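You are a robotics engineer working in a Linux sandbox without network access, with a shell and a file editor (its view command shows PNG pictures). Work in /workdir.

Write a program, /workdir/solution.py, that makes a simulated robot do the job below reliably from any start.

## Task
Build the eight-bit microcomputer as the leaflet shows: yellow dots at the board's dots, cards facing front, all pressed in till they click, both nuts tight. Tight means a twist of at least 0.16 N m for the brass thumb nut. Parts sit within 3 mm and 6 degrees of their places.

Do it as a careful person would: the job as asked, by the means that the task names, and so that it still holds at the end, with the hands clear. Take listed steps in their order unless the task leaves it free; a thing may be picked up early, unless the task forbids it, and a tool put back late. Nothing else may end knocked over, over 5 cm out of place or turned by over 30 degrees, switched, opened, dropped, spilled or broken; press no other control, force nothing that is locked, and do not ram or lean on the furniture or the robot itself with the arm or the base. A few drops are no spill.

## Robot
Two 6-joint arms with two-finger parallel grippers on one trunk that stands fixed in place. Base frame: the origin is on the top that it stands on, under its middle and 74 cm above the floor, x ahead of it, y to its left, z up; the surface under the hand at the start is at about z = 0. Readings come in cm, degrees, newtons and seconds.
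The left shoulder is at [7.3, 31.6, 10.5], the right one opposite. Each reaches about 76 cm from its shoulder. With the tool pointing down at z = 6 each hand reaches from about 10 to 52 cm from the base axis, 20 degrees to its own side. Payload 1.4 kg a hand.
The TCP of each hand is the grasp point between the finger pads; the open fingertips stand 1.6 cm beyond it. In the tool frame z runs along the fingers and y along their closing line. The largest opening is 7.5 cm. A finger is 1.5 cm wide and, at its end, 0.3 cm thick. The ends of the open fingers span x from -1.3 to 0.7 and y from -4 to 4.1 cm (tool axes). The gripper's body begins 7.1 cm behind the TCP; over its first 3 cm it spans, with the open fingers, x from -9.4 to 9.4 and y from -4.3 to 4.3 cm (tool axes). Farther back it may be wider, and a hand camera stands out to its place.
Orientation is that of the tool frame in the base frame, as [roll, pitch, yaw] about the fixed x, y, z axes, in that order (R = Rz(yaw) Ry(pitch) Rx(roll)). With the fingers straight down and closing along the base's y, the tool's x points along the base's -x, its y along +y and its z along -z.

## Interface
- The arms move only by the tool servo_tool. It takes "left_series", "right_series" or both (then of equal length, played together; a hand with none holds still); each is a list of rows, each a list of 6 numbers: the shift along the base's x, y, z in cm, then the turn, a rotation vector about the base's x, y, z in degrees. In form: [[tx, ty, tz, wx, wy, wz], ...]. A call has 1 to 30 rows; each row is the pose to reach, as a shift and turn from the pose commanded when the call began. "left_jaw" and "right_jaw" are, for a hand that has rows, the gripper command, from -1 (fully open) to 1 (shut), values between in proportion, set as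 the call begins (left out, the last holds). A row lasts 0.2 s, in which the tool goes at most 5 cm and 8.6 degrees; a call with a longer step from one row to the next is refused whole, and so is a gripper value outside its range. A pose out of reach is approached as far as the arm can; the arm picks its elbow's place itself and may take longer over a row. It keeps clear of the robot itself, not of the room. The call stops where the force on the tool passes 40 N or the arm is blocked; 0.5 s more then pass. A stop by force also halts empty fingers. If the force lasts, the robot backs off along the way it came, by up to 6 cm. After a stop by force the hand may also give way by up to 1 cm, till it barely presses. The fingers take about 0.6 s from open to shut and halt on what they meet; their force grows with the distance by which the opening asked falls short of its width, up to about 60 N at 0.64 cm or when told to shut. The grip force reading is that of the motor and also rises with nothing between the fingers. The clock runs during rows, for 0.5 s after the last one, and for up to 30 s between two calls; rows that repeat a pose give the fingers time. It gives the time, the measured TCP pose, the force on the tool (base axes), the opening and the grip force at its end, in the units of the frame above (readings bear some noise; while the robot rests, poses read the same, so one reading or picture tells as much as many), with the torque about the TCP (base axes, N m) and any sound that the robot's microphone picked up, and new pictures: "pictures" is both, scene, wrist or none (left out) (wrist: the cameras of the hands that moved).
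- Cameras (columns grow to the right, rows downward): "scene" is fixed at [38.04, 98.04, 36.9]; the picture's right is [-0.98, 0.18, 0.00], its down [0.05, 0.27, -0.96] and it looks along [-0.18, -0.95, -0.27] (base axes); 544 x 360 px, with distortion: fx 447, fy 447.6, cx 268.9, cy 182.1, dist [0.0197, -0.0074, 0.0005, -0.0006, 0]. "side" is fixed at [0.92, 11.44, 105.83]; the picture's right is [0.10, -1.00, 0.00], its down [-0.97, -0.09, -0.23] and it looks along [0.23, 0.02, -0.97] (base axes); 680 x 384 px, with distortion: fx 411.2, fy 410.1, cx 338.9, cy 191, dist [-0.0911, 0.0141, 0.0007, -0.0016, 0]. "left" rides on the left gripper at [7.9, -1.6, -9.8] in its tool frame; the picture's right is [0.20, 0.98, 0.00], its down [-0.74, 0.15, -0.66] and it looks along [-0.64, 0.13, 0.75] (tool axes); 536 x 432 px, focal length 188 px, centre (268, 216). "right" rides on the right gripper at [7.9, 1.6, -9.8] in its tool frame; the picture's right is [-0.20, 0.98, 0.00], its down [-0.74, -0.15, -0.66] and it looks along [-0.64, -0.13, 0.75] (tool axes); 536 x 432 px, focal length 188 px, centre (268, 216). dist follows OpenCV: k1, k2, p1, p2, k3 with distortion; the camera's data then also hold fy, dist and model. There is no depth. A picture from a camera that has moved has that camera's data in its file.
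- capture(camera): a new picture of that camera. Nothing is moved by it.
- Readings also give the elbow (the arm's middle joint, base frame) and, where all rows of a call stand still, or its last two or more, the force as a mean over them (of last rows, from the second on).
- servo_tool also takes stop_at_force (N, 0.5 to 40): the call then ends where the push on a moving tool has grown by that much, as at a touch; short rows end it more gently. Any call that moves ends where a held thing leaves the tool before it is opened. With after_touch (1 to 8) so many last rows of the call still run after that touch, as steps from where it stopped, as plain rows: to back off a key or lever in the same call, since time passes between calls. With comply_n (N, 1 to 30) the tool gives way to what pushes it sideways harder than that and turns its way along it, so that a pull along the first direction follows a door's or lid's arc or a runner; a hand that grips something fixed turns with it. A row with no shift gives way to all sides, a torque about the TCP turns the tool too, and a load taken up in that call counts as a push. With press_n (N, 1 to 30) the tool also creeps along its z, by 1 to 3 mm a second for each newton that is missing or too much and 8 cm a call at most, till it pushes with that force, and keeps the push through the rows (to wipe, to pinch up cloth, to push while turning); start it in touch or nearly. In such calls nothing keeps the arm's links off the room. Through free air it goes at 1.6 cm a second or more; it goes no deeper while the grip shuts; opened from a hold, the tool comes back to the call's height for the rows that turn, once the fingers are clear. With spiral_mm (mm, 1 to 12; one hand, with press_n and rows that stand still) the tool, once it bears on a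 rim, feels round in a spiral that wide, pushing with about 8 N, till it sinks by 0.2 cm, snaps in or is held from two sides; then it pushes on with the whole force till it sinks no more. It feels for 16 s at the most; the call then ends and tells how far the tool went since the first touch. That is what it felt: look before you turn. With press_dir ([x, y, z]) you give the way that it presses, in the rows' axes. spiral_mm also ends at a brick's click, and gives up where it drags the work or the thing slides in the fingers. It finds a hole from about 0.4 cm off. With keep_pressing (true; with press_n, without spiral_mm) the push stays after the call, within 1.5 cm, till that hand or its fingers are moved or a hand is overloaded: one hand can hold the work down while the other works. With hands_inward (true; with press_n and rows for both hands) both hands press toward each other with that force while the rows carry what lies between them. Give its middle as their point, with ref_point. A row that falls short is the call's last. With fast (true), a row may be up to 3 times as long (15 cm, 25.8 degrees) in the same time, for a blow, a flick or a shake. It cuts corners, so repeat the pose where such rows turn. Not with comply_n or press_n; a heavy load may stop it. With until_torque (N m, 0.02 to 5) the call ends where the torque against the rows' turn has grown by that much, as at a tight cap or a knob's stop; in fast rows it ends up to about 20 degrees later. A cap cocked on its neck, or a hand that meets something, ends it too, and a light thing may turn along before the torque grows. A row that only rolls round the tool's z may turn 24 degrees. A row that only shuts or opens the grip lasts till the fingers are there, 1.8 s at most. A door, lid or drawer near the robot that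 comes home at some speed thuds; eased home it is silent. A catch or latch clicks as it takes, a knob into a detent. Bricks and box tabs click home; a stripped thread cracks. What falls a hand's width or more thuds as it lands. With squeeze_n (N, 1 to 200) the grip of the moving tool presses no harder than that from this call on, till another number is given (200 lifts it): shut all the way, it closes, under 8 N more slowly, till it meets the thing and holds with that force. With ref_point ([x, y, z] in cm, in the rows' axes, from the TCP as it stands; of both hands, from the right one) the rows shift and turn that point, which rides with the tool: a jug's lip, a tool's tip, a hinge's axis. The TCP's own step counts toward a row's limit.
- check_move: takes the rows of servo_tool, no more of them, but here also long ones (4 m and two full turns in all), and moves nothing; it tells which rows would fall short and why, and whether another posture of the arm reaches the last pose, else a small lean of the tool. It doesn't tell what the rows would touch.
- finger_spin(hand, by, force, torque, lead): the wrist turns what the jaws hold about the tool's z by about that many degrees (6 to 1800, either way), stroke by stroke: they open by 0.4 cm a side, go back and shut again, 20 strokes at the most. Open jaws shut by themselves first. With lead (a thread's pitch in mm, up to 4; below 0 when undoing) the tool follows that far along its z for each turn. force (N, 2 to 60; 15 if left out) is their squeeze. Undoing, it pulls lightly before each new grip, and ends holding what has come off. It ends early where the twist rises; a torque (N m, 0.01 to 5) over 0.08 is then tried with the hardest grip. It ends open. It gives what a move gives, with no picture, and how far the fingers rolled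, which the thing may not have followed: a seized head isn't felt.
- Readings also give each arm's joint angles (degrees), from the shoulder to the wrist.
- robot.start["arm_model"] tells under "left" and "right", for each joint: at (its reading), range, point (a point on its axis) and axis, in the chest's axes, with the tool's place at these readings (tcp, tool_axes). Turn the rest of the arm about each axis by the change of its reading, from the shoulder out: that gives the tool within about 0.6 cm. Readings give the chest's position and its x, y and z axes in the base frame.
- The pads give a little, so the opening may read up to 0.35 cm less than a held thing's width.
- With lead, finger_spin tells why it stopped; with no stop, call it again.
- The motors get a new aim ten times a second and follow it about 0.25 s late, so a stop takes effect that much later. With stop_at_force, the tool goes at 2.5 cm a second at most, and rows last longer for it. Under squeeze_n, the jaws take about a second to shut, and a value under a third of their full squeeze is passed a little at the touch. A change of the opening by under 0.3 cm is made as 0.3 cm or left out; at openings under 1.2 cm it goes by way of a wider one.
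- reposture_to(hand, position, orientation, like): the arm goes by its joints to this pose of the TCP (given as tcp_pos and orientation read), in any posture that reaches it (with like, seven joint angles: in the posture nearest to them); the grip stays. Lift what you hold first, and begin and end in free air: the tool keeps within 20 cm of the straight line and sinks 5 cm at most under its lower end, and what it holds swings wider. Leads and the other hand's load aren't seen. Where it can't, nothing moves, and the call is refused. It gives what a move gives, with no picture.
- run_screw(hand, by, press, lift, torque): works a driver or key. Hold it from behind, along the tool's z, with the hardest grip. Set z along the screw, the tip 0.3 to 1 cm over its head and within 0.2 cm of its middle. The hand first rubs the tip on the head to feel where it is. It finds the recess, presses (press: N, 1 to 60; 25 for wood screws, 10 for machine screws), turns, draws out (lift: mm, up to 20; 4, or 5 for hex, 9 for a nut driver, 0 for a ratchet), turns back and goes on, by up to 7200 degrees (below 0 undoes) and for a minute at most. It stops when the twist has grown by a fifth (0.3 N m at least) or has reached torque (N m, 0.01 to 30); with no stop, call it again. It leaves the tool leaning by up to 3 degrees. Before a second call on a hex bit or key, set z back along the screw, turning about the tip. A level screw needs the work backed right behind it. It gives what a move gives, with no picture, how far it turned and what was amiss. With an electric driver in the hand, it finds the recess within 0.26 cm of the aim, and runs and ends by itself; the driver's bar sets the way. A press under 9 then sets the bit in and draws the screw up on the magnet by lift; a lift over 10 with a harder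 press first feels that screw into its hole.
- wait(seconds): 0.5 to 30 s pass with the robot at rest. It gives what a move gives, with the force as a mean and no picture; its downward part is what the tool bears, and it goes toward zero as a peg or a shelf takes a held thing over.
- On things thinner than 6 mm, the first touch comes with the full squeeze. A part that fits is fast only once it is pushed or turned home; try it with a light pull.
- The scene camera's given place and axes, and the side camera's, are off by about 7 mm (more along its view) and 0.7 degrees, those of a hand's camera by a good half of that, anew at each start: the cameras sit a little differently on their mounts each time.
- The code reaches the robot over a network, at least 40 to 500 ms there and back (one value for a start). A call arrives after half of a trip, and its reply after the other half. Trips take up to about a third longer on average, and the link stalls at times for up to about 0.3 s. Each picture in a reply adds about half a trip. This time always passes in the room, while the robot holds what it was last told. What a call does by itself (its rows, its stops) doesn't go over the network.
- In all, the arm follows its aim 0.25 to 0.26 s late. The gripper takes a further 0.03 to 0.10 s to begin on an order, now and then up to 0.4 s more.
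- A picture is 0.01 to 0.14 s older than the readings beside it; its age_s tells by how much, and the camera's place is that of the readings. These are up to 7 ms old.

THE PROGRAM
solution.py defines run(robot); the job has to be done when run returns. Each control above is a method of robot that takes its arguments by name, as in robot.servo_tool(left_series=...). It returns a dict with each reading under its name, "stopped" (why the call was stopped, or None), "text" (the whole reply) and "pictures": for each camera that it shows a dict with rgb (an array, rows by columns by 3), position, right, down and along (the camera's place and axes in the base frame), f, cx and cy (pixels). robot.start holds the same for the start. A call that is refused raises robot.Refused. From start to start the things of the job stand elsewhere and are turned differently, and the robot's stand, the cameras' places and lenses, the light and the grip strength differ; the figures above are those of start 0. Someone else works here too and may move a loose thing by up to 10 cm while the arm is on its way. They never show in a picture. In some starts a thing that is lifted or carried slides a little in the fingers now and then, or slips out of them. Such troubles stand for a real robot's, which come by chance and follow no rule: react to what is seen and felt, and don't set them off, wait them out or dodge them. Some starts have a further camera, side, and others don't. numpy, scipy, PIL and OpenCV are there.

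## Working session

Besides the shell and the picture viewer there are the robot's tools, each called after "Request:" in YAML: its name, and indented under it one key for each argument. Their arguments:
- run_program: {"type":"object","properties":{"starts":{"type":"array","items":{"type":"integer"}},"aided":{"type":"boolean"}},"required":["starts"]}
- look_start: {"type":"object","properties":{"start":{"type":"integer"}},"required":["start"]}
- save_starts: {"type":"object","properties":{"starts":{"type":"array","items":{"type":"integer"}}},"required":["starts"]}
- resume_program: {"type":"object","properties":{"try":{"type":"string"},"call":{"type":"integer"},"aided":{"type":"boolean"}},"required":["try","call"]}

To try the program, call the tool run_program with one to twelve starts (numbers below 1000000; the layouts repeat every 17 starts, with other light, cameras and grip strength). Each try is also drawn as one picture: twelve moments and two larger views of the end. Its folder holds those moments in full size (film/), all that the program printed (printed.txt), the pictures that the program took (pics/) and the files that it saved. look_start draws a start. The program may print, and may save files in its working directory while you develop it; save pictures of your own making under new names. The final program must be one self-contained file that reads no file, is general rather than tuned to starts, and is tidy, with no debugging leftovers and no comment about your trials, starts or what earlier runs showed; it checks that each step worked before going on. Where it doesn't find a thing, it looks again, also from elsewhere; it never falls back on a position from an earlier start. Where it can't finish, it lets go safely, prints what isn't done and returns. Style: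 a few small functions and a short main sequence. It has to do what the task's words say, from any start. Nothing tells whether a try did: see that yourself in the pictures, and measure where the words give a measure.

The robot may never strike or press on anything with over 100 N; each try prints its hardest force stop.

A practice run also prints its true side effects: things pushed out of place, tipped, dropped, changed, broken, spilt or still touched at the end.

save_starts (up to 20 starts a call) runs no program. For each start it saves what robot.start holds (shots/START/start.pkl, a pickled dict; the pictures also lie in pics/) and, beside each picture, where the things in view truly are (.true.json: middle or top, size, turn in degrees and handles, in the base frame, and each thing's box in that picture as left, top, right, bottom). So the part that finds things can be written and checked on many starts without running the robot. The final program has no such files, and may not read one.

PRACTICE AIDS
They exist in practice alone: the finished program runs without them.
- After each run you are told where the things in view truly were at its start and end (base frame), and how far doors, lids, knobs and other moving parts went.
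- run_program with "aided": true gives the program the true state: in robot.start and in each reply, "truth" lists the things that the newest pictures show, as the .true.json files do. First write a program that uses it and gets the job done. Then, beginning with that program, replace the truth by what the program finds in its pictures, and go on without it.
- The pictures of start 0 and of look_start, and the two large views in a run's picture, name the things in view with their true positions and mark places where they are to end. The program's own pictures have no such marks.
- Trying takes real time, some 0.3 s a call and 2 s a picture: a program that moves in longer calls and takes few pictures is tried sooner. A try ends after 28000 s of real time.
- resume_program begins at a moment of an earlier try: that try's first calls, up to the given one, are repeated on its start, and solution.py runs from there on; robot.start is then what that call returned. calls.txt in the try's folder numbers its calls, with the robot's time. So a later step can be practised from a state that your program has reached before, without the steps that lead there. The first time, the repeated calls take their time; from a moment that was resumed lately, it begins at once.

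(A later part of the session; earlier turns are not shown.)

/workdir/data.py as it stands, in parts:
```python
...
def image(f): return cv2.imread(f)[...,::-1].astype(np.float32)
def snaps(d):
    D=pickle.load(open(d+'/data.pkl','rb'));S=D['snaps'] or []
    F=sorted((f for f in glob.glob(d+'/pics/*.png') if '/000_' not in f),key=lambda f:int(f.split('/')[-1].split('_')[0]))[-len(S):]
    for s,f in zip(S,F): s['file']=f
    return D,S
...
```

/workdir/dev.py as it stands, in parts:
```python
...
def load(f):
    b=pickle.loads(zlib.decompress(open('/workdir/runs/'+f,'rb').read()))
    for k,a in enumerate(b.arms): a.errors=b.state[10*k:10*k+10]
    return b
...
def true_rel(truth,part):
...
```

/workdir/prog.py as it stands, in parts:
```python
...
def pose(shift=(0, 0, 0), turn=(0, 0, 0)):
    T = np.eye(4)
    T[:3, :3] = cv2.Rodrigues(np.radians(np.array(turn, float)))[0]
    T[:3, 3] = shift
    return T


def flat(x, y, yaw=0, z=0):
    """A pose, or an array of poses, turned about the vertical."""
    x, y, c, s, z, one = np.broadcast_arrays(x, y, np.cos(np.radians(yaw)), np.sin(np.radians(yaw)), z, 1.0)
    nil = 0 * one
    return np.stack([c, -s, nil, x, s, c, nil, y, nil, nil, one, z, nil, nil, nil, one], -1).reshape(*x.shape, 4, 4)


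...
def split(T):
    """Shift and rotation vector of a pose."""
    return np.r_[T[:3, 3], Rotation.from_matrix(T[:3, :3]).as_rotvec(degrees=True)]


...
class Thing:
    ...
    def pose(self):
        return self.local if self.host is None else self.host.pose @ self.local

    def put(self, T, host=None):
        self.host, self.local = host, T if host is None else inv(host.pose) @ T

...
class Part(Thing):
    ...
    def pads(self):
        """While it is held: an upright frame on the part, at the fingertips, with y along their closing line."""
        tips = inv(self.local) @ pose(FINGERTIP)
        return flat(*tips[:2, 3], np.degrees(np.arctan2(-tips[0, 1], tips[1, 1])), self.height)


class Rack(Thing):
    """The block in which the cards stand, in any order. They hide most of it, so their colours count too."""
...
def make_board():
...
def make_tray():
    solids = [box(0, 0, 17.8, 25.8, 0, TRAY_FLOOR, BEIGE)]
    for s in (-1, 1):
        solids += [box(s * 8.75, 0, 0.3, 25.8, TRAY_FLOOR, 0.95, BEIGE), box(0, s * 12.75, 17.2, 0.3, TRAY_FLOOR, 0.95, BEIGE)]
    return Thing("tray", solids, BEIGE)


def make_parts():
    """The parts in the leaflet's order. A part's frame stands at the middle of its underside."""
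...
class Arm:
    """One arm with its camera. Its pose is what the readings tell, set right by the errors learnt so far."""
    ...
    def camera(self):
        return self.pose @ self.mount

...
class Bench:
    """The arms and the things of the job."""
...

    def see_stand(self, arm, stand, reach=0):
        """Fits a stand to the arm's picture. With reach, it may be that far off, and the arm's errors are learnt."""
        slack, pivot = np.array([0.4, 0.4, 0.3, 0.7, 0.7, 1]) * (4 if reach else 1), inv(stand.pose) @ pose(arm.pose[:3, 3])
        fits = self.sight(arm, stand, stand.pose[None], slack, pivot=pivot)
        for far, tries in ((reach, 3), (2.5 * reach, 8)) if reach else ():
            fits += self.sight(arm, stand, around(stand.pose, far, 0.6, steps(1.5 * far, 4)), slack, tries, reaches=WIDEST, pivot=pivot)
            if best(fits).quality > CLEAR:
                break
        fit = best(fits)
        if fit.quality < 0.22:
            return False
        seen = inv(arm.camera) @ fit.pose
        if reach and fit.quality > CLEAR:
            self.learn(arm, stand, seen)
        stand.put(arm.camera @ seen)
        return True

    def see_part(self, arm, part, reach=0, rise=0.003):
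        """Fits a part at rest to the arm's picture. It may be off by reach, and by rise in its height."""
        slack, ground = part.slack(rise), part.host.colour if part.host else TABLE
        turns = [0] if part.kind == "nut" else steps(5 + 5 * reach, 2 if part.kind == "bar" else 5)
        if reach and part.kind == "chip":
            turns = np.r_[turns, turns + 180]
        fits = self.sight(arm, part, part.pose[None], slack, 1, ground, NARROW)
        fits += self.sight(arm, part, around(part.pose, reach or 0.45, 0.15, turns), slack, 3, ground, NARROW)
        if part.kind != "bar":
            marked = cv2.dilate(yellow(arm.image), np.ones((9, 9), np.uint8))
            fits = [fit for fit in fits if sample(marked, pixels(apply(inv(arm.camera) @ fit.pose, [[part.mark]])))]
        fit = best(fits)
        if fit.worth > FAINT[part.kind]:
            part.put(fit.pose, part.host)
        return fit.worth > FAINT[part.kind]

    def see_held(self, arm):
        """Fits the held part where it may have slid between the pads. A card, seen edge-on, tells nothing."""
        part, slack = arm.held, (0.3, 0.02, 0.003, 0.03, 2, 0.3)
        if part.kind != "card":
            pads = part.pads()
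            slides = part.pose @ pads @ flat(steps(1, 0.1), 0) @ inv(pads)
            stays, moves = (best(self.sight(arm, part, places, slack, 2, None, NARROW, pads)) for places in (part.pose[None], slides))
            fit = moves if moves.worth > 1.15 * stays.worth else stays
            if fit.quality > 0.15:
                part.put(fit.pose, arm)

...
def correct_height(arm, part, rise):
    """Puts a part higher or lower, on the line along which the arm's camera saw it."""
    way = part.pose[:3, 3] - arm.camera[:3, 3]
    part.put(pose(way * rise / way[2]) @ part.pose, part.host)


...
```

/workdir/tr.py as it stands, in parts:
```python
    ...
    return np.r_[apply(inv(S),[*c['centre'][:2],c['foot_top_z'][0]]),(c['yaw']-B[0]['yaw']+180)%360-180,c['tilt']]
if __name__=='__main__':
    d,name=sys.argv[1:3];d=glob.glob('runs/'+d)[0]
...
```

View /tmp/m.png

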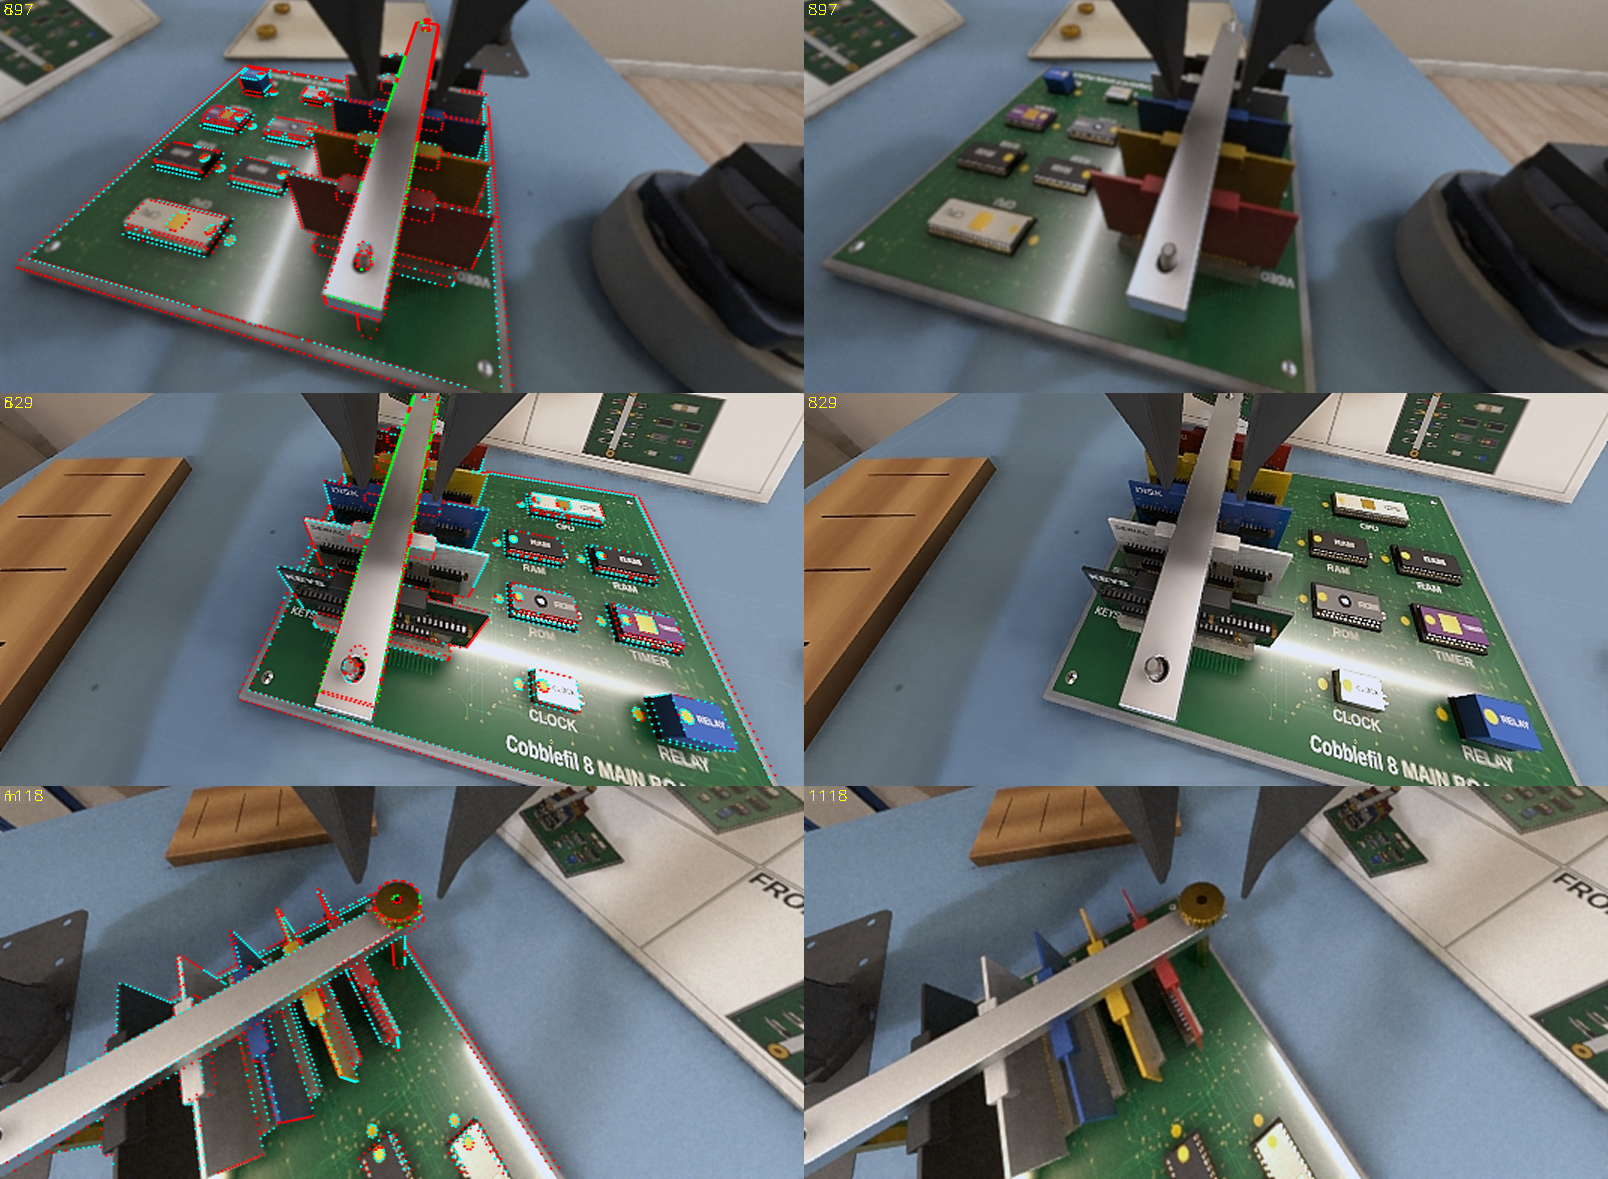

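```bash
cd /workdir && awk -F'[][]' '$2>=506 && $2<=560' runs/028_start84/log.txt | cut -c1-150 | grep -v "see board\|settle"; awk -F'[][]' '$2<=47 || ($2>=1175 && $2<=1241)' runs/028_start74/log.txt | cut -c1-250 | grep -v "see board\|settle\|found\|tray"; python show.py 028_start84 519 533 raw 519 533; cp /tmp/m.png /tmp/a.png; python - <<'E'
from data import *
D,S=snaps('runs/028_start74');print([(f['n'],f['name']) for f in D['fits'] if f['name']=='rack'])
E
```

```text
[506] FIT red card real 892 cpu 110
[509]    can_reach left [-66.    10.78 101.41  62.09  82.51 -59.54] True
[509]  plan red card left tilt 5 [-16.17   1.79 116.    55.16  92.74  78.75] None 4.4s
[514]     see rack  w 0.22 q 0.26 3 [-0.86 -0.66  0.87 -2.15  1.19  0.39]
[514]  grip
[516]     see rack  w 0.18 q 0.24  [-0.27  0.05 -0.03 -0.06  0.02  0.32]
[519]     see rack NOT w 0.16 q 0.22  [ 0. -0.  0.  0.  0.  0.]
[519] SETBACK the red card is not where it should be
[519]  recover
[527]   confirm rack ['0.24/0.31', '0.24/0.31', '0.24/0.31', '0.24/0.31', '0.24/0.31'] [ 34.9   25.98   0.6   -1.34   0.66 -95.64]
[527]     see rack  w 0.24 q 0.31 1 [ 0.15  0.49 -0.22  0.17  0.13 -0.25]
[527] FIT red card real 918 cpu 116
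[527]  plan red card left tilt 5 [-20.39   3.09 114.28  59.09  82.19  73.89] None 0.0s
[531]     see rack  w 0.22 q 0.24 3 [ 0.45  0.13 -0.05 -1.03  0.86 -0.11]
[531]  grip
[533]     see rack NOT w 0.18 q 0.21  [ 0. -0.  0. -0. -0. -0.]
[533] SETBACK the red card is not where it should be
[533]  recover
[541]   confirm rack ['0.23/0.29', '0.17/0.23', '0.23/0.29', '0.23/0.29', '0.14/0.13'] [ 35.34  25.68   0.4   -1.18   0.64 -95.85]
[541]     see rack  w 0.23 q 0.29 1 [ 0.04  0.28 -0.1   0.18  0.04 -0.02]
[541] FIT red card real 937 cpu 121
[541]  plan red card left tilt 5 [  2.81   2.28 115.28  58.69  92.6  -82.88] None 0.0s
[545]     see rack  w 0.29 q 0.29 3 [-0.09  0.16 -0.08 -0.09 -0.77 -0.02]
[545]  grip
[547]     see rack  w 0.25 q 0.28  [-0.03  0.06 -0.01  0.09 -0.04 -0.19]
[550]     see rack  w 0.24 q 0.29  [ 0.    0.02 -0.04 -0.02  0.03 -0.08]
[552]    grip 0.71 52.4
[553]  insert
[558]     held w 0.21 q 0.34 moved 0.00 rel [0.16 1.84 3.   1.81] true [0.16 1.83 3.1  2.   0.  ]
[558]  gauge
[14] mount left [-0.3  -0.29  0.07 -0.   -0.    0.  ] gain [1.14 1.15 1.23]
[24] mount right [ 0.3   0.36  0.59 -0.    0.    0.  ] gain [1.02 1.02 1.03]
[28]   confirm board ['0.30/0.42', '0.30/0.42', '0.20/0.21', '0.30/0.42', '0.08/0.06'] [ 25.62  16.18  -0.29  -0.01  -1.58 178.64]
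[37]   confirm rack ['0.20/0.24', '0.20/0.24', '0.18/0.23', '0.20/0.24', '0.18/0.23'] [31.46 40.49 -0.14 -1.32 -1.73 68.19]
[37]     see rack  w 0.20 q 0.24 1 [ 0.   -0.01 -0.01 -0.12  0.03 -0.  ]
[39]   confirm bar ['0.38/0.62', '0.55/0.59', '0.28/0.60', '0.38/0.62', '0.55/0.59'] [ 28.72  53.5   -0.58  11.63 -13.91  96.65]
[39]     see rack  w 0.22 q 0.36 3 [ 0.98 -5.04 -1.05 -0.87  0.42 -0.39]
[39]     see rack  w 0.21 q 0.25 3 [-0.61  0.68  0.97 -1.11 -2.64  0.15]
[39]     see rack  w 0.22 q 0.25 3 [-0.34  4.3  -0.14  2.35  1.32  1.55]
[41]     see rack  w 0.20 q 0.23 3 [-0.12 -0.23  0.01 -0.84  1.58 -0.24]
[41]     facing red card -0.28
[41]     facing white card -0.39
[41]     see rack  w 0.22 q 0.27 3 [ 0.19 -4.08 -0.53  1.6   0.31  0.34]
[41]     facing yellow card -0.13
[41]     see rack  w 0.21 q 0.25 3 [ 0.15  0.03  0.77 -2.9  -3.06 -1.57]
[41]     see rack  w 0.22 q 0.36 3 [ 0.54 -0.58 -0.95  0.91  2.32 -0.11]
[41]     facing red card -0.47
[41]     facing white card -0.28
[47] SURVEYED [array([ 25.53,  15.78, 179.91]), array([ 28.88, -10.77, 102.93]), array([  36.45,   39.53, -112.05]), array([28.72, 53.5 , 97.71])] [(4.2), (-4.2), (-8.4), (8.4), (0.0)]
[47] FIT processor real 267 cpu 54
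[47]  plan processor left tilt 5 [-50.55  47.48  60.47  70.6   84.92 -62.07] None 0.9s
[1175] FIT red card real 2156 cpu 146
[1175]  plan red card left tilt 5 [ 18.98  15.93  99.16  57.63  88.78 -47.99] None 0.0s
[1180]     see rack  w 0.25 q 0.24 3 [ 0.98 -0.35  0.57 -4.63 -0.1   2.3 ]
[1180]  grip
[1182]     see rack  w 0.23 q 0.24  [ 0.11 -0.01 -0.08 -0.19  0.22 -0.39]
[1186]     see rack  w 0.21 q 0.29  [-0.16 -0.04  0.1   0.6   0.27  0.2 ]
[1191]     see rack  w 0.22 q 0.28  [-0.02  0.08  0.06  0.19  0.24  0.17]
[1193]    grip 0.7 52.6
[1194]  insert
[1197]     held w 0.28 q 0.44 moved 0.00 rel [-0.22  0.26  3.74 -0.31] true [ -3.8 -28.5  -1.   70.    2. ]
[1197]  gauge
[1200]     held w 0.26 q 0.43 moved 0.00 rel [ 1.31 -0.23  1.98  0.1 ] true [ -3.8 -28.5  -1.   70.    2. ]
[1202]     held w 0.26 q 0.41 moved 0.00 rel [ 1.21  0.2   1.49 -0.18] true [ -3.8 -28.5  -1.   70.    2. ]
[1204]     held w 0.26 q 0.42 moved 0.00 rel [ 1.21 -0.05  1.42 -0.04] true [ -3.8 -28.5  -1.   70.    2. ]
[1206]    push 10 [-0.9  0.  13.9] [-0.04 -0.03 -0.06]
[1207]     held w 0.26 q 0.42 moved 0.00 rel [ 1.16 -0.04  0.66 -0.03] true [ -3.8 -28.5  -1.   70.    2. ]
[1207]   landed [1.2 0.  0.8] miss [-0.04 -0.04 -0.14]
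[1207]   height 0.14
[1211]     held w 0.28 q 0.43 moved 0.00 rel [-0.    0.03  1.56 -0.29] true [ -3.8 -28.5  -1.   70.    2. ]
[1213]     held w 0.28 q 0.42 moved 0.00 rel [0.01 0.04 1.19 0.12] true [ -3.8 -28.5  -1.   70.    2. ]
[1215]    push 10 [-1.7  0.9 13. ] [-0.02 -0.04 -0.18]
[1216]     held w 0.27 q 0.43 moved 0.00 rel [-0.04 -0.01  0.07  0.12] true [ -3.8 -28.5  -1.   70.    2. ]
[1216]   landed [0.  0.  0.8] miss [-0.04 -0.01 -0.73]
[1217]    push 10 [-0.7  0.1 13.7] [-0.02 -0.02 -0.01]
[1218]    push 13 [-2.4  1.8 16.1] [-0.02 -0.03 -0.02]
[1219]    push 16 [-4.3  2.8 17.8] [-0.03  0.02 -0.08]
[1220]    push 19 [-1.2  0.4 22.5] [-0.02 -0.02 -0.02]
[1221]    push 22 [-1.   0.5 25.1] [-0.05  0.04 -0.08]
[1225]  press_top
[1226]    grip 0.0 40.3
[1233]    push 10 [-1.1 -0.4  3.9] [ 0.02 -0.08 -1.61]
[1234]    push 13 [-0.4 -1.9  5.4] [ 0.24 -0.35 -1.88]
[1235]    push 16 [ 0.4 -3.3  6.8] [ 0.3  -0.72 -2.24]
[1236]    push 19 [-0.1 -1.3 16.6] [ 0.11 -0.37 -1.13]
[1237]    push 22 [ 0.7 -1.1 25. ] [-0.02 -0.02 -0.15]
[1238]    push 25 [-0.3  0.2 28.8] [-0.17  0.11 -0.24]
[1239]    push 28 [-0.9  0.5 30.7] [-0.09  0.02 -0.21]
[1241] SETBACK the red card did not click
[1241]  recover
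[(37, 'rack'), (10, 'rack'), (12, 'rack'), (14, 'rack'), (41, 'rack'), (14, 'rack'), (12, 'rack'), (10, 'rack'), (1180, 'rack'), (1182, 'rack'), (1186, 'rack'), (1191, 'rack')]
```

View /tmp/m.png

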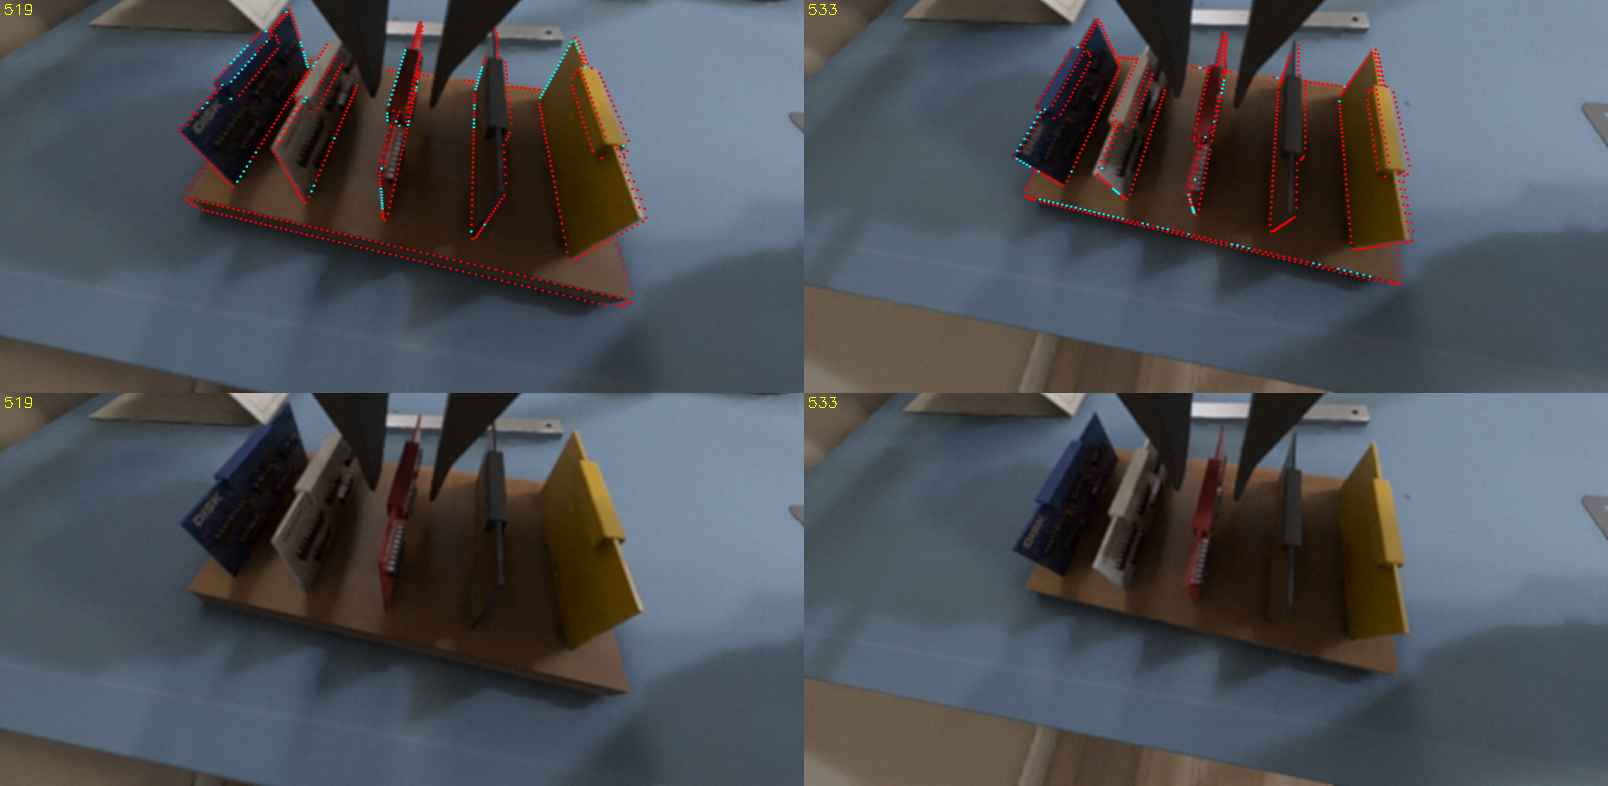

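```bash
cd /workdir && python show.py 028_start74 37 41 10 1180 1191 1216
```

```text
(no output)
```

View /tmp/m.png

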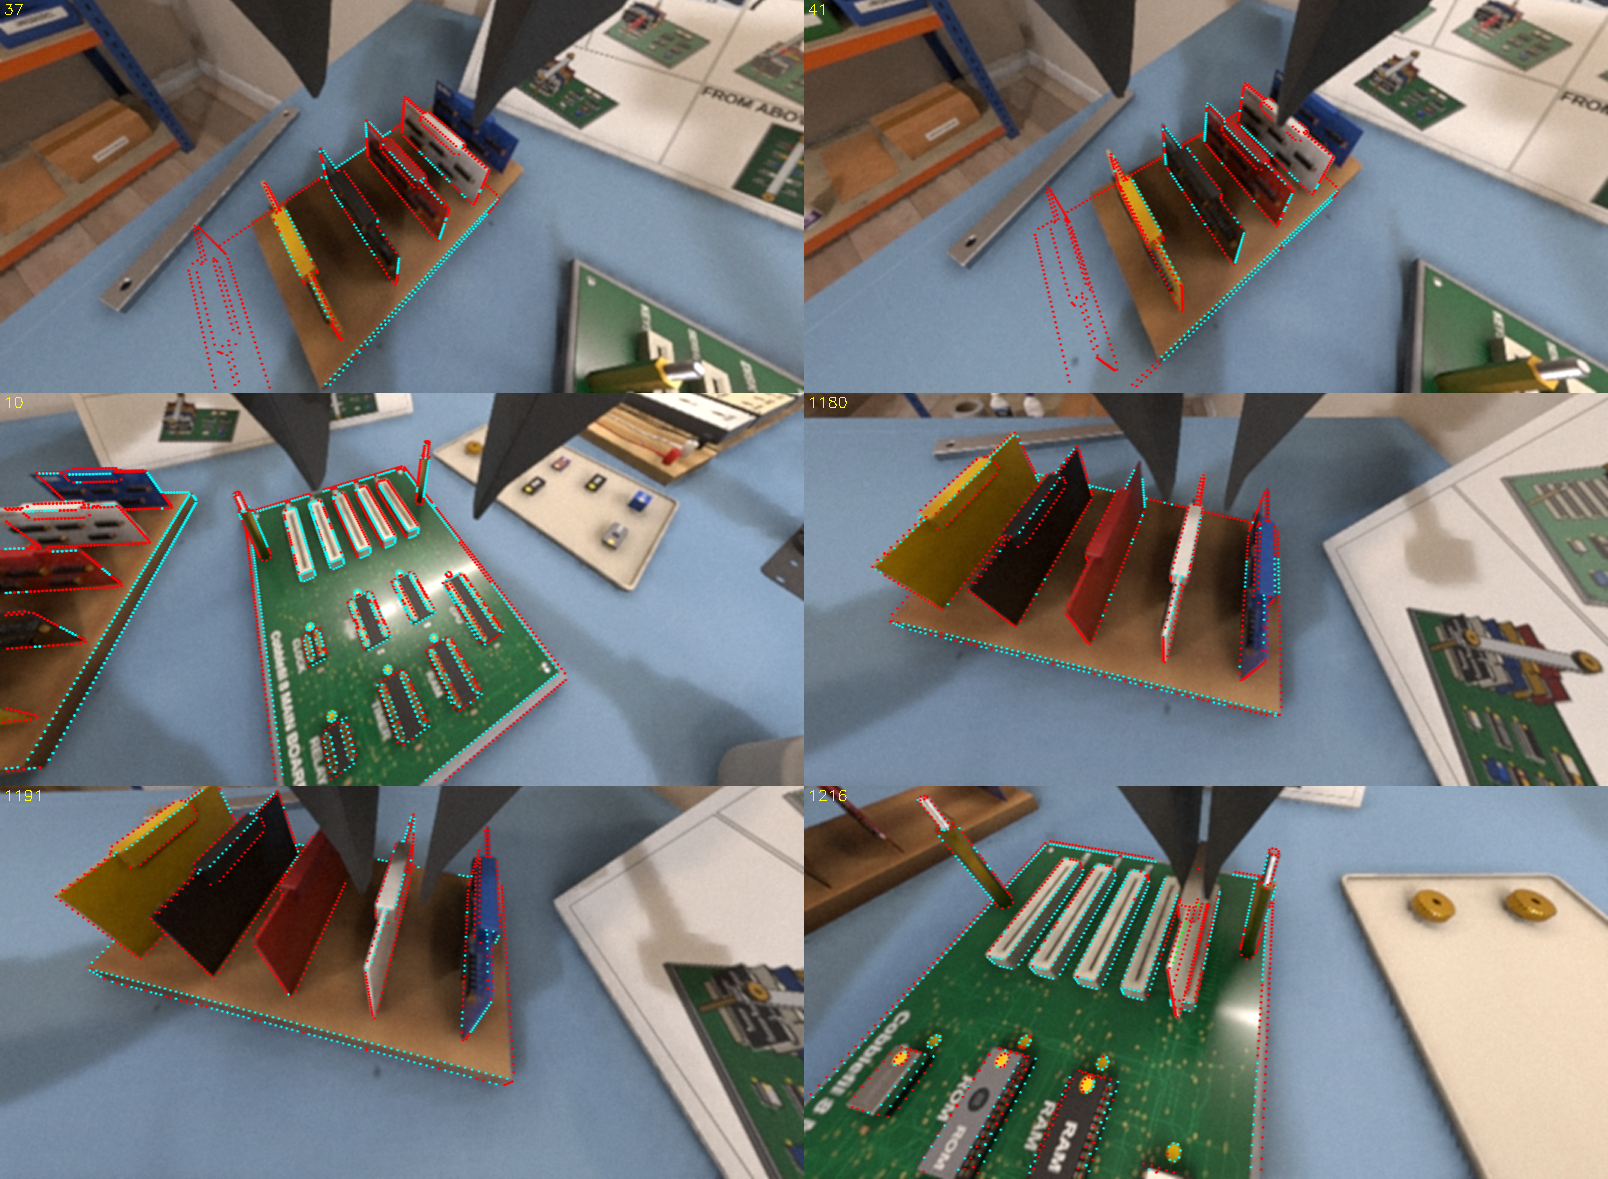

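```bash
cd /workdir && awk -F'[][]' '($2>=349 && $2<=400) || ($2>=560 && $2<=615) || $2>=812' runs/028_start71/log.txt | cut -c1-180 | grep -v "see board\|held w\|push"; cat runs/028_start71/printed.txt
```

```text
[349]   landed [-0.   -0.26  0.36] miss [0.   0.02 0.04]
[351] SETBACK the processor does not enter
[351]  recover
[357]   confirm board ['0.30/0.44', '0.31/0.44', '0.16/0.17', '0.09/0.06', '0.11/0.09'] [ 34.73   3.24   0.12  -0.     0.03 -11.09]
[357]  set_down
[361]    settle 2 [-0.01  0.02 -0.02] [ 0.18 -0.17  0.18] bias [-0.45 -0.04  0.03  0.61  0.12 -0.39]
[365] FIT processor real 812 cpu 123
[365]  plan processor left tilt 10 [-67.98  50.4   57.86  68.94  99.97 -96.31] None 1.2s
[368]     see processor  w 0.23 q 0.28 [-0.11  0.26  0.   -0.12]
[368]  grip
[370]     see processor  w 0.22 q 0.29 [0.12 0.37 0.   0.54]
[371]    settle 1 [-0.14 -0.01  0.12] [ 0.08 -0.1   0.06] bias [-0.45 -0.04  0.03  0.61  0.12 -0.39]
[372]   height 0.43
[376]    settle 4 [ 0.05  0.08 -0.01] [0.17 0.11 0.05] bias [-0.14  0.14 -0.01  0.46  0.23 -0.15]
[377]     see processor  w 0.24 q 0.36 [-0.06 -0.21  0.   -0.24]
[383]    settle 6 [-0.03 -0.1   0.13] [ 0.42  0.01 -0.18] bias [-0.17 -0.36  0.25  0.24  0.27 -0.22]
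[384]     see processor  w 0.19 q 0.32 [0.12 0.03 0.   0.27]
[388]    settle 4 [-0.09  0.03 -0.08] [0.17 0.01 0.09] bias [-0.18  0.23 -0.25  0.64  0.12 -0.17]
[389]     see processor  w 0.20 q 0.38 [-0.06 -0.03  0.    0.04]
[391]    grip 5.13 28.3
[392]  insert
[395]  gauge
[400]    settle 2 [ 0.06 -0.09  0.08] [-0.2   0.1  -0.16] bias [-0.11 -0.34  0.19  0.43  0.37 -0.13]
[560]   landed [0.   0.   0.36] miss [ 0.03  0.03 -0.02]
[562] SETBACK the processor does not enter
[562]  recover
[568]   confirm board ['0.30/0.44', '0.30/0.44', '0.15/0.15', '0.10/0.07', '0.30/0.43'] [ 34.79   3.2    0.11  -0.07  -0.08 -11.02]
[568]  set_down
[574]    settle 4 [ 0.04 -0.11  0.02] [ 0.51 -0.52  0.12] bias [-0.14 -0.43  0.43  0.05 -0.23 -0.26]
[578] FIT processor real 1159 cpu 144
[578]  plan processor left tilt 5 [-69.66  51.41  54.73  71.62  94.97 -98.12] None 1.3s
[581]     see processor  w 0.23 q 0.30 [-0.16  0.24  0.    0.32]
[581]  grip
[583]     see processor  w 0.21 q 0.29 [0.08 0.38 0.   0.49]
[585]    settle 2 [-0.08  0.07  0.12] [0.13 0.29 0.4 ] bias [-0.21 -0.38  0.96 -0.07  0.18  0.1 ]
[586]   height 0.40
[592]    settle 6 [-0.02 -0.04  0.28] [ 0.19 -0.03 -0.09] bias [-0.09 -0.12 -0.28  0.56  0.24 -0.24]
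[593]     see processor  w 0.22 q 0.33 [-0.07 -0.21  0.   -0.08]
[596]    settle 3 [-0.01  0.02 -0.1 ] [-0.12  0.06  0.02] bias [-0.22 -0.13  0.52  0.24  0.22 -0.31]
[597]     see processor  w 0.18 q 0.32 [0.04 0.04 0.   0.09]
[599]    grip 5.13 28.5
[600]  insert
[603]  gauge
[609]    settle 3 [0.06 0.04 0.16] [-0.18 -0.    0.14] bias [-0.25 -0.45  0.35  0.32  0.26 -0.17]
[613]   landed [0.5  0.   0.36] miss [-0.03  0.12 -0.12]
[613]   height 0.12
[812]   landed [ 0.13 -0.13  0.36] miss [-0.01  0.05  0.04]
[814] SETBACK the processor does not enter
[814]  withdraw
[816]  set_down
[821]   !! None ["left hand out of reach, approached as far as the arm can: row 5 (row 5: the arm would meet the robot's body; short by 0.6 cm and 1.0 degrees)"]
[822]   !! None ["left hand out of reach, approached as far as the arm can: row 8 (row 8: the arm would meet the robot's body; short by 0.9 cm and 1.0 degrees)"]
[823]   !! None ['left hand out of reach, approached as far as the arm can: row 7 (row 7: the arm would meet the other arm; short by 0.5 cm and 1.0 degrees)']
[825]   !! None ["left hand out of reach, approached as far as the arm can: row 8 (row 8: the arm would meet the robot's body; short by 0.7 cm and 1.0 degrees)"]
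[826]   !! None ["left hand out of reach, approached as far as the arm can: row 8 (row 8: the arm would meet the robot's body; short by 0.6 cm and 1.0 degrees)"]
[830]    settle 10 [ 0.04 -0.32  1.11] [-1.46  0.12 -0.52] bias [ 1.88  3.    3.   -2.92 -2.74  2.54]
[831]   !! None ["left hand out of reach, approached as far as the arm can: row 3 (row 3: the arm would meet the robot's body; short by 0.5 cm and 0.0 degrees)"]
[834]   !! None ['left hand out of reach, approached as far as the arm can: row 1 (row 1: the arm would meet the other arm; short by 1.6 cm and 1.0 degrees)']
[835] END real 1552 cpu 162
Stopped: the processor does not enter. Not fitted: processor, first memory chip, second memory chip, window chip, timer, clock, relay, red card, yellow card, blue card, white card, black card, bar, back nut, front nut.
The hands are not parked: it found no way there; nothing moved.
```

```bash
cd /workdir && python show.py 028_start73 z=4 crop=170,20,370,262 cols=4 746 752 769 786 raw 746 752 769 786
```

```text
(no output)
```

View /tmp/m.png

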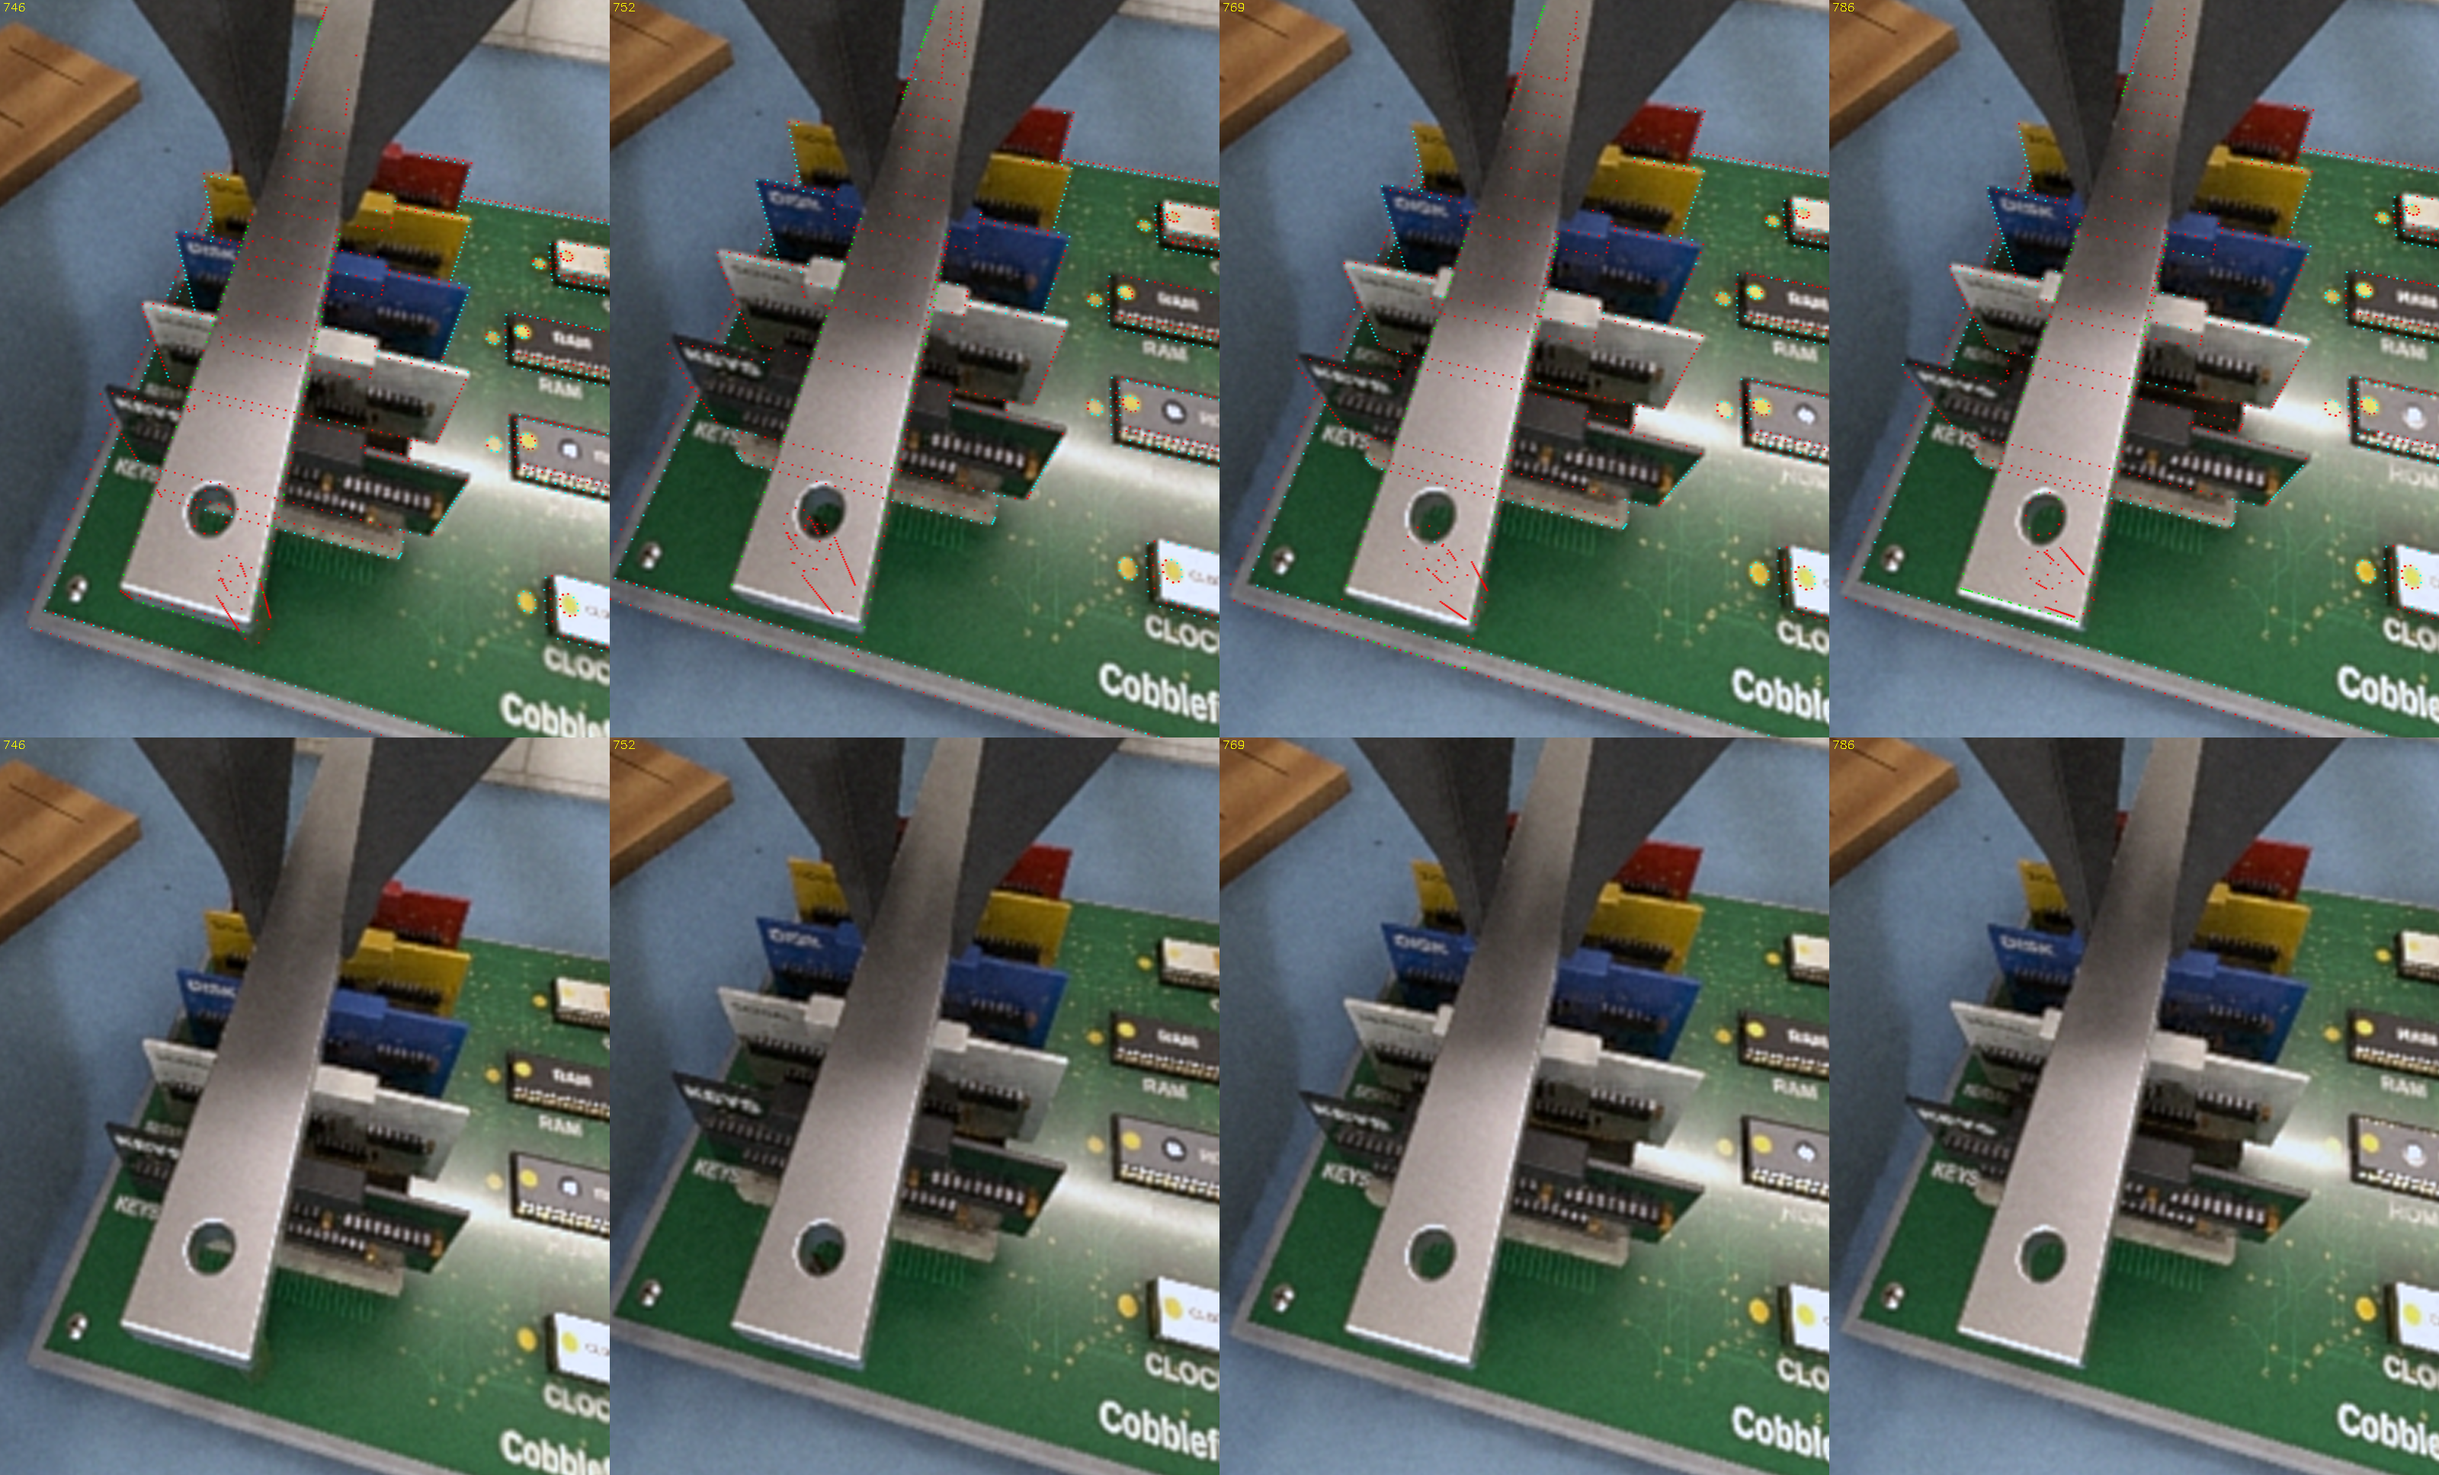

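```bash
cd /workdir && cat > hv2.py <<'E'
# replays see_held over the logged holding episodes; arg: slide put in at the 3rd picture
import sys
from data import *
import prog
from dev import true_rel
for k in('see_held','sight','see_stand','see_part'): pass
import importlib;importlib.reload(prog)
from prog import *
def bench():
    b=Bench.__new__(Bench);b.board,b.tray,b.parts=make_board(),make_tray(),make_parts();b.rack=Rack([p for p in b.parts if p.kind=='card']);b.stands=[b.board,b.tray,b.rack];return b
def arm(s,last):
    a=Arm.__new__(Arm);a.side,a.read,a.gap,a.mount,a.errors,a.held=s['side'],s['read'],s['gap'],last[s['side']]['mount'],s['errors'].copy(),None
    a.image=image(s['file'])*last[s['side']]['gain'];return a
def episodes(pat):
    for d in sorted(glob.glob('/workdir/runs/'+pat)):
        D,S=snaps(d);last={s['side']:s for s in S};F={}
        for f in D['fits']: F.setdefault(f['n'],{})[f['kind']]=f
        ep=[]
        for s in S+[dict(held=None)]:
            if s['held'] and 'held' in F.get(s['n'],{}): ep.append((s,F[s['n']]))
            elif ep and not s['held']: yield d[-11:],ep,last;ep=[]
if __name__=='__main__':
    kinds,slide=sys.argv[2].split(','),float(sys.argv[3]);b=bench();P={p.name:p for p in b.parts};E={}
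    for d,ep,last in episodes(sys.argv[1]):
        part=P[ep[0][0]['held'][0]]
        if part.kind not in kinds and part.name not in kinds: continue
        local=ep[0][0]['held'][1];row=[]
        for k,(s,f) in enumerate(ep[:7]):
            a=arm(s,last)
            for p in b.parts: p.host=p.local=None
            b.board.put(a.camera@f['stand']['T'])
            for n,L in f['stand']['on'].items(): P[n].host,P[n].local=b.board,L
            part.host,part.local,a.held=a,local,part
            tr=true_rel(s['truth'],part)
            if tr is None: continue
            rel=lambda:(inv(b.board.pose@part.seat)@part.pose)[:3,3]
            if k==0 and tr[4]<3: correct_height(a,part,tr[2]+.03+(tr[4]*.16 if part.kind=='bar' else 0)-rel()[2])
            if k==2 and slide: part.local=part.local@part.pads()@flat(slide,0)@inv(part.pads())
            b.see_held(a);local=part.local;e=(rel()-tr[:3])[:2]
            e=e@(part.seat@part.pads())[:2,:2] if part.kind!='nut' else e@(inv(b.board.pose)@part.pose@part.pads())[:2,:2]
            row.append(e)
        if len(row)>3:
            E.setdefault(part.name,[]).extend(row[3:])
            if np.abs(row[3:]).max()>float(os.environ.get('TH',.17)): print(d,part.name[:8],' '.join('%+.2f/%+.2f'%tuple(e) for e in row))
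    for n,e in E.items(): print(n,len(e),'mean',np.mean(e,0),'rms',np.sqrt(np.mean(np.square(e),0)))
E
export OMP_NUM_THREADS=1; (time python hv2.py '028_*' chip,bar,nut 0 > /tmp/h0.txt) 2>&1 | grep real & python hv2.py '028_*' chip,bar,nut 0.6 > /tmp/h1.txt; wait; cat /tmp/h0.txt; echo; cat /tmp/h1.txt
```

```text
real	0m30.155s
028_start73 bar -0.01/+0.07 -0.02/+0.07 +0.33/+0.04 +0.44/+0.02 +0.40/+0.01 +0.33/+0.00 +0.34/+0.01
028_start75 processo -0.05/-0.04 -0.17/-0.06 -0.15/+0.04 -0.13/-0.07 -0.19/+0.01 -0.12/-0.07 -0.16/+0.03
028_start80 second m -0.09/+0.05 -0.11/+0.03 -0.09/+0.01 -0.18/+0.04 -0.12/+0.01 -0.15/-0.01 -0.16/+0.04
processor 44 mean [-0.03 -0.02] rms [0.08 0.04]
first memory chip 32 mean [-0.02 -0.01] rms [0.06 0.05]
second memory chip 24 mean [-0.05  0.  ] rms [0.08 0.04]
window chip 24 mean [-0.04  0.01] rms [0.06 0.03]
timer 36 mean [-0.04 -0.  ] rms [0.06 0.04]
clock 20 mean [-0.02 -0.01] rms [0.06 0.04]
relay 20 mean [0.   0.02] rms [0.06 0.05]
bar 13 mean [ 0.12 -0.05] rms [0.22 0.07]
back nut 4 mean [ 0.05 -0.04] rms [0.06 0.05]

028_start68 bar -0.00/-0.07 -0.07/-0.01 -0.62/-0.04 -0.66/-0.07 -0.59/-0.08 +0.10/-0.03 +0.09/-0.09
028_start73 bar -0.01/+0.07 -0.02/+0.07 +0.33/+0.04 +0.44/+0.02 +0.40/+0.01 +0.33/+0.00 +0.34/+0.02
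028_start75 processo -0.05/-0.04 -0.17/-0.06 -0.15/+0.04 -0.13/-0.07 -0.19/+0.01 -0.12/-0.07 -0.16/+0.02
028_start80 second m -0.09/+0.05 -0.11/+0.03 -0.09/+0.01 -0.18/+0.04 -0.12/+0.01 -0.15/-0.01 -0.16/+0.04
028_start82 bar +0.22/-0.00 +0.09/-0.02 +0.68/+0.04 +0.66/-0.07
processor 44 mean [-0.04 -0.02] rms [0.08 0.05]
first memory chip 32 mean [-0.01 -0.01] rms [0.06 0.05]
second memory chip 24 mean [-0.05  0.  ] rms [0.08 0.04]
window chip 24 mean [-0.04  0.01] rms [0.06 0.03]
timer 36 mean [-0.04 -0.  ] rms [0.06 0.04]
clock 20 mean [-0.02 -0.01] rms [0.06 0.04]
relay 20 mean [0.   0.02] rms [0.06 0.05]
bar 13 mean [ 0.09 -0.05] rms [0.37 0.07]
back nut 4 mean [ 0.05 -0.04] rms [0.06 0.05]
```

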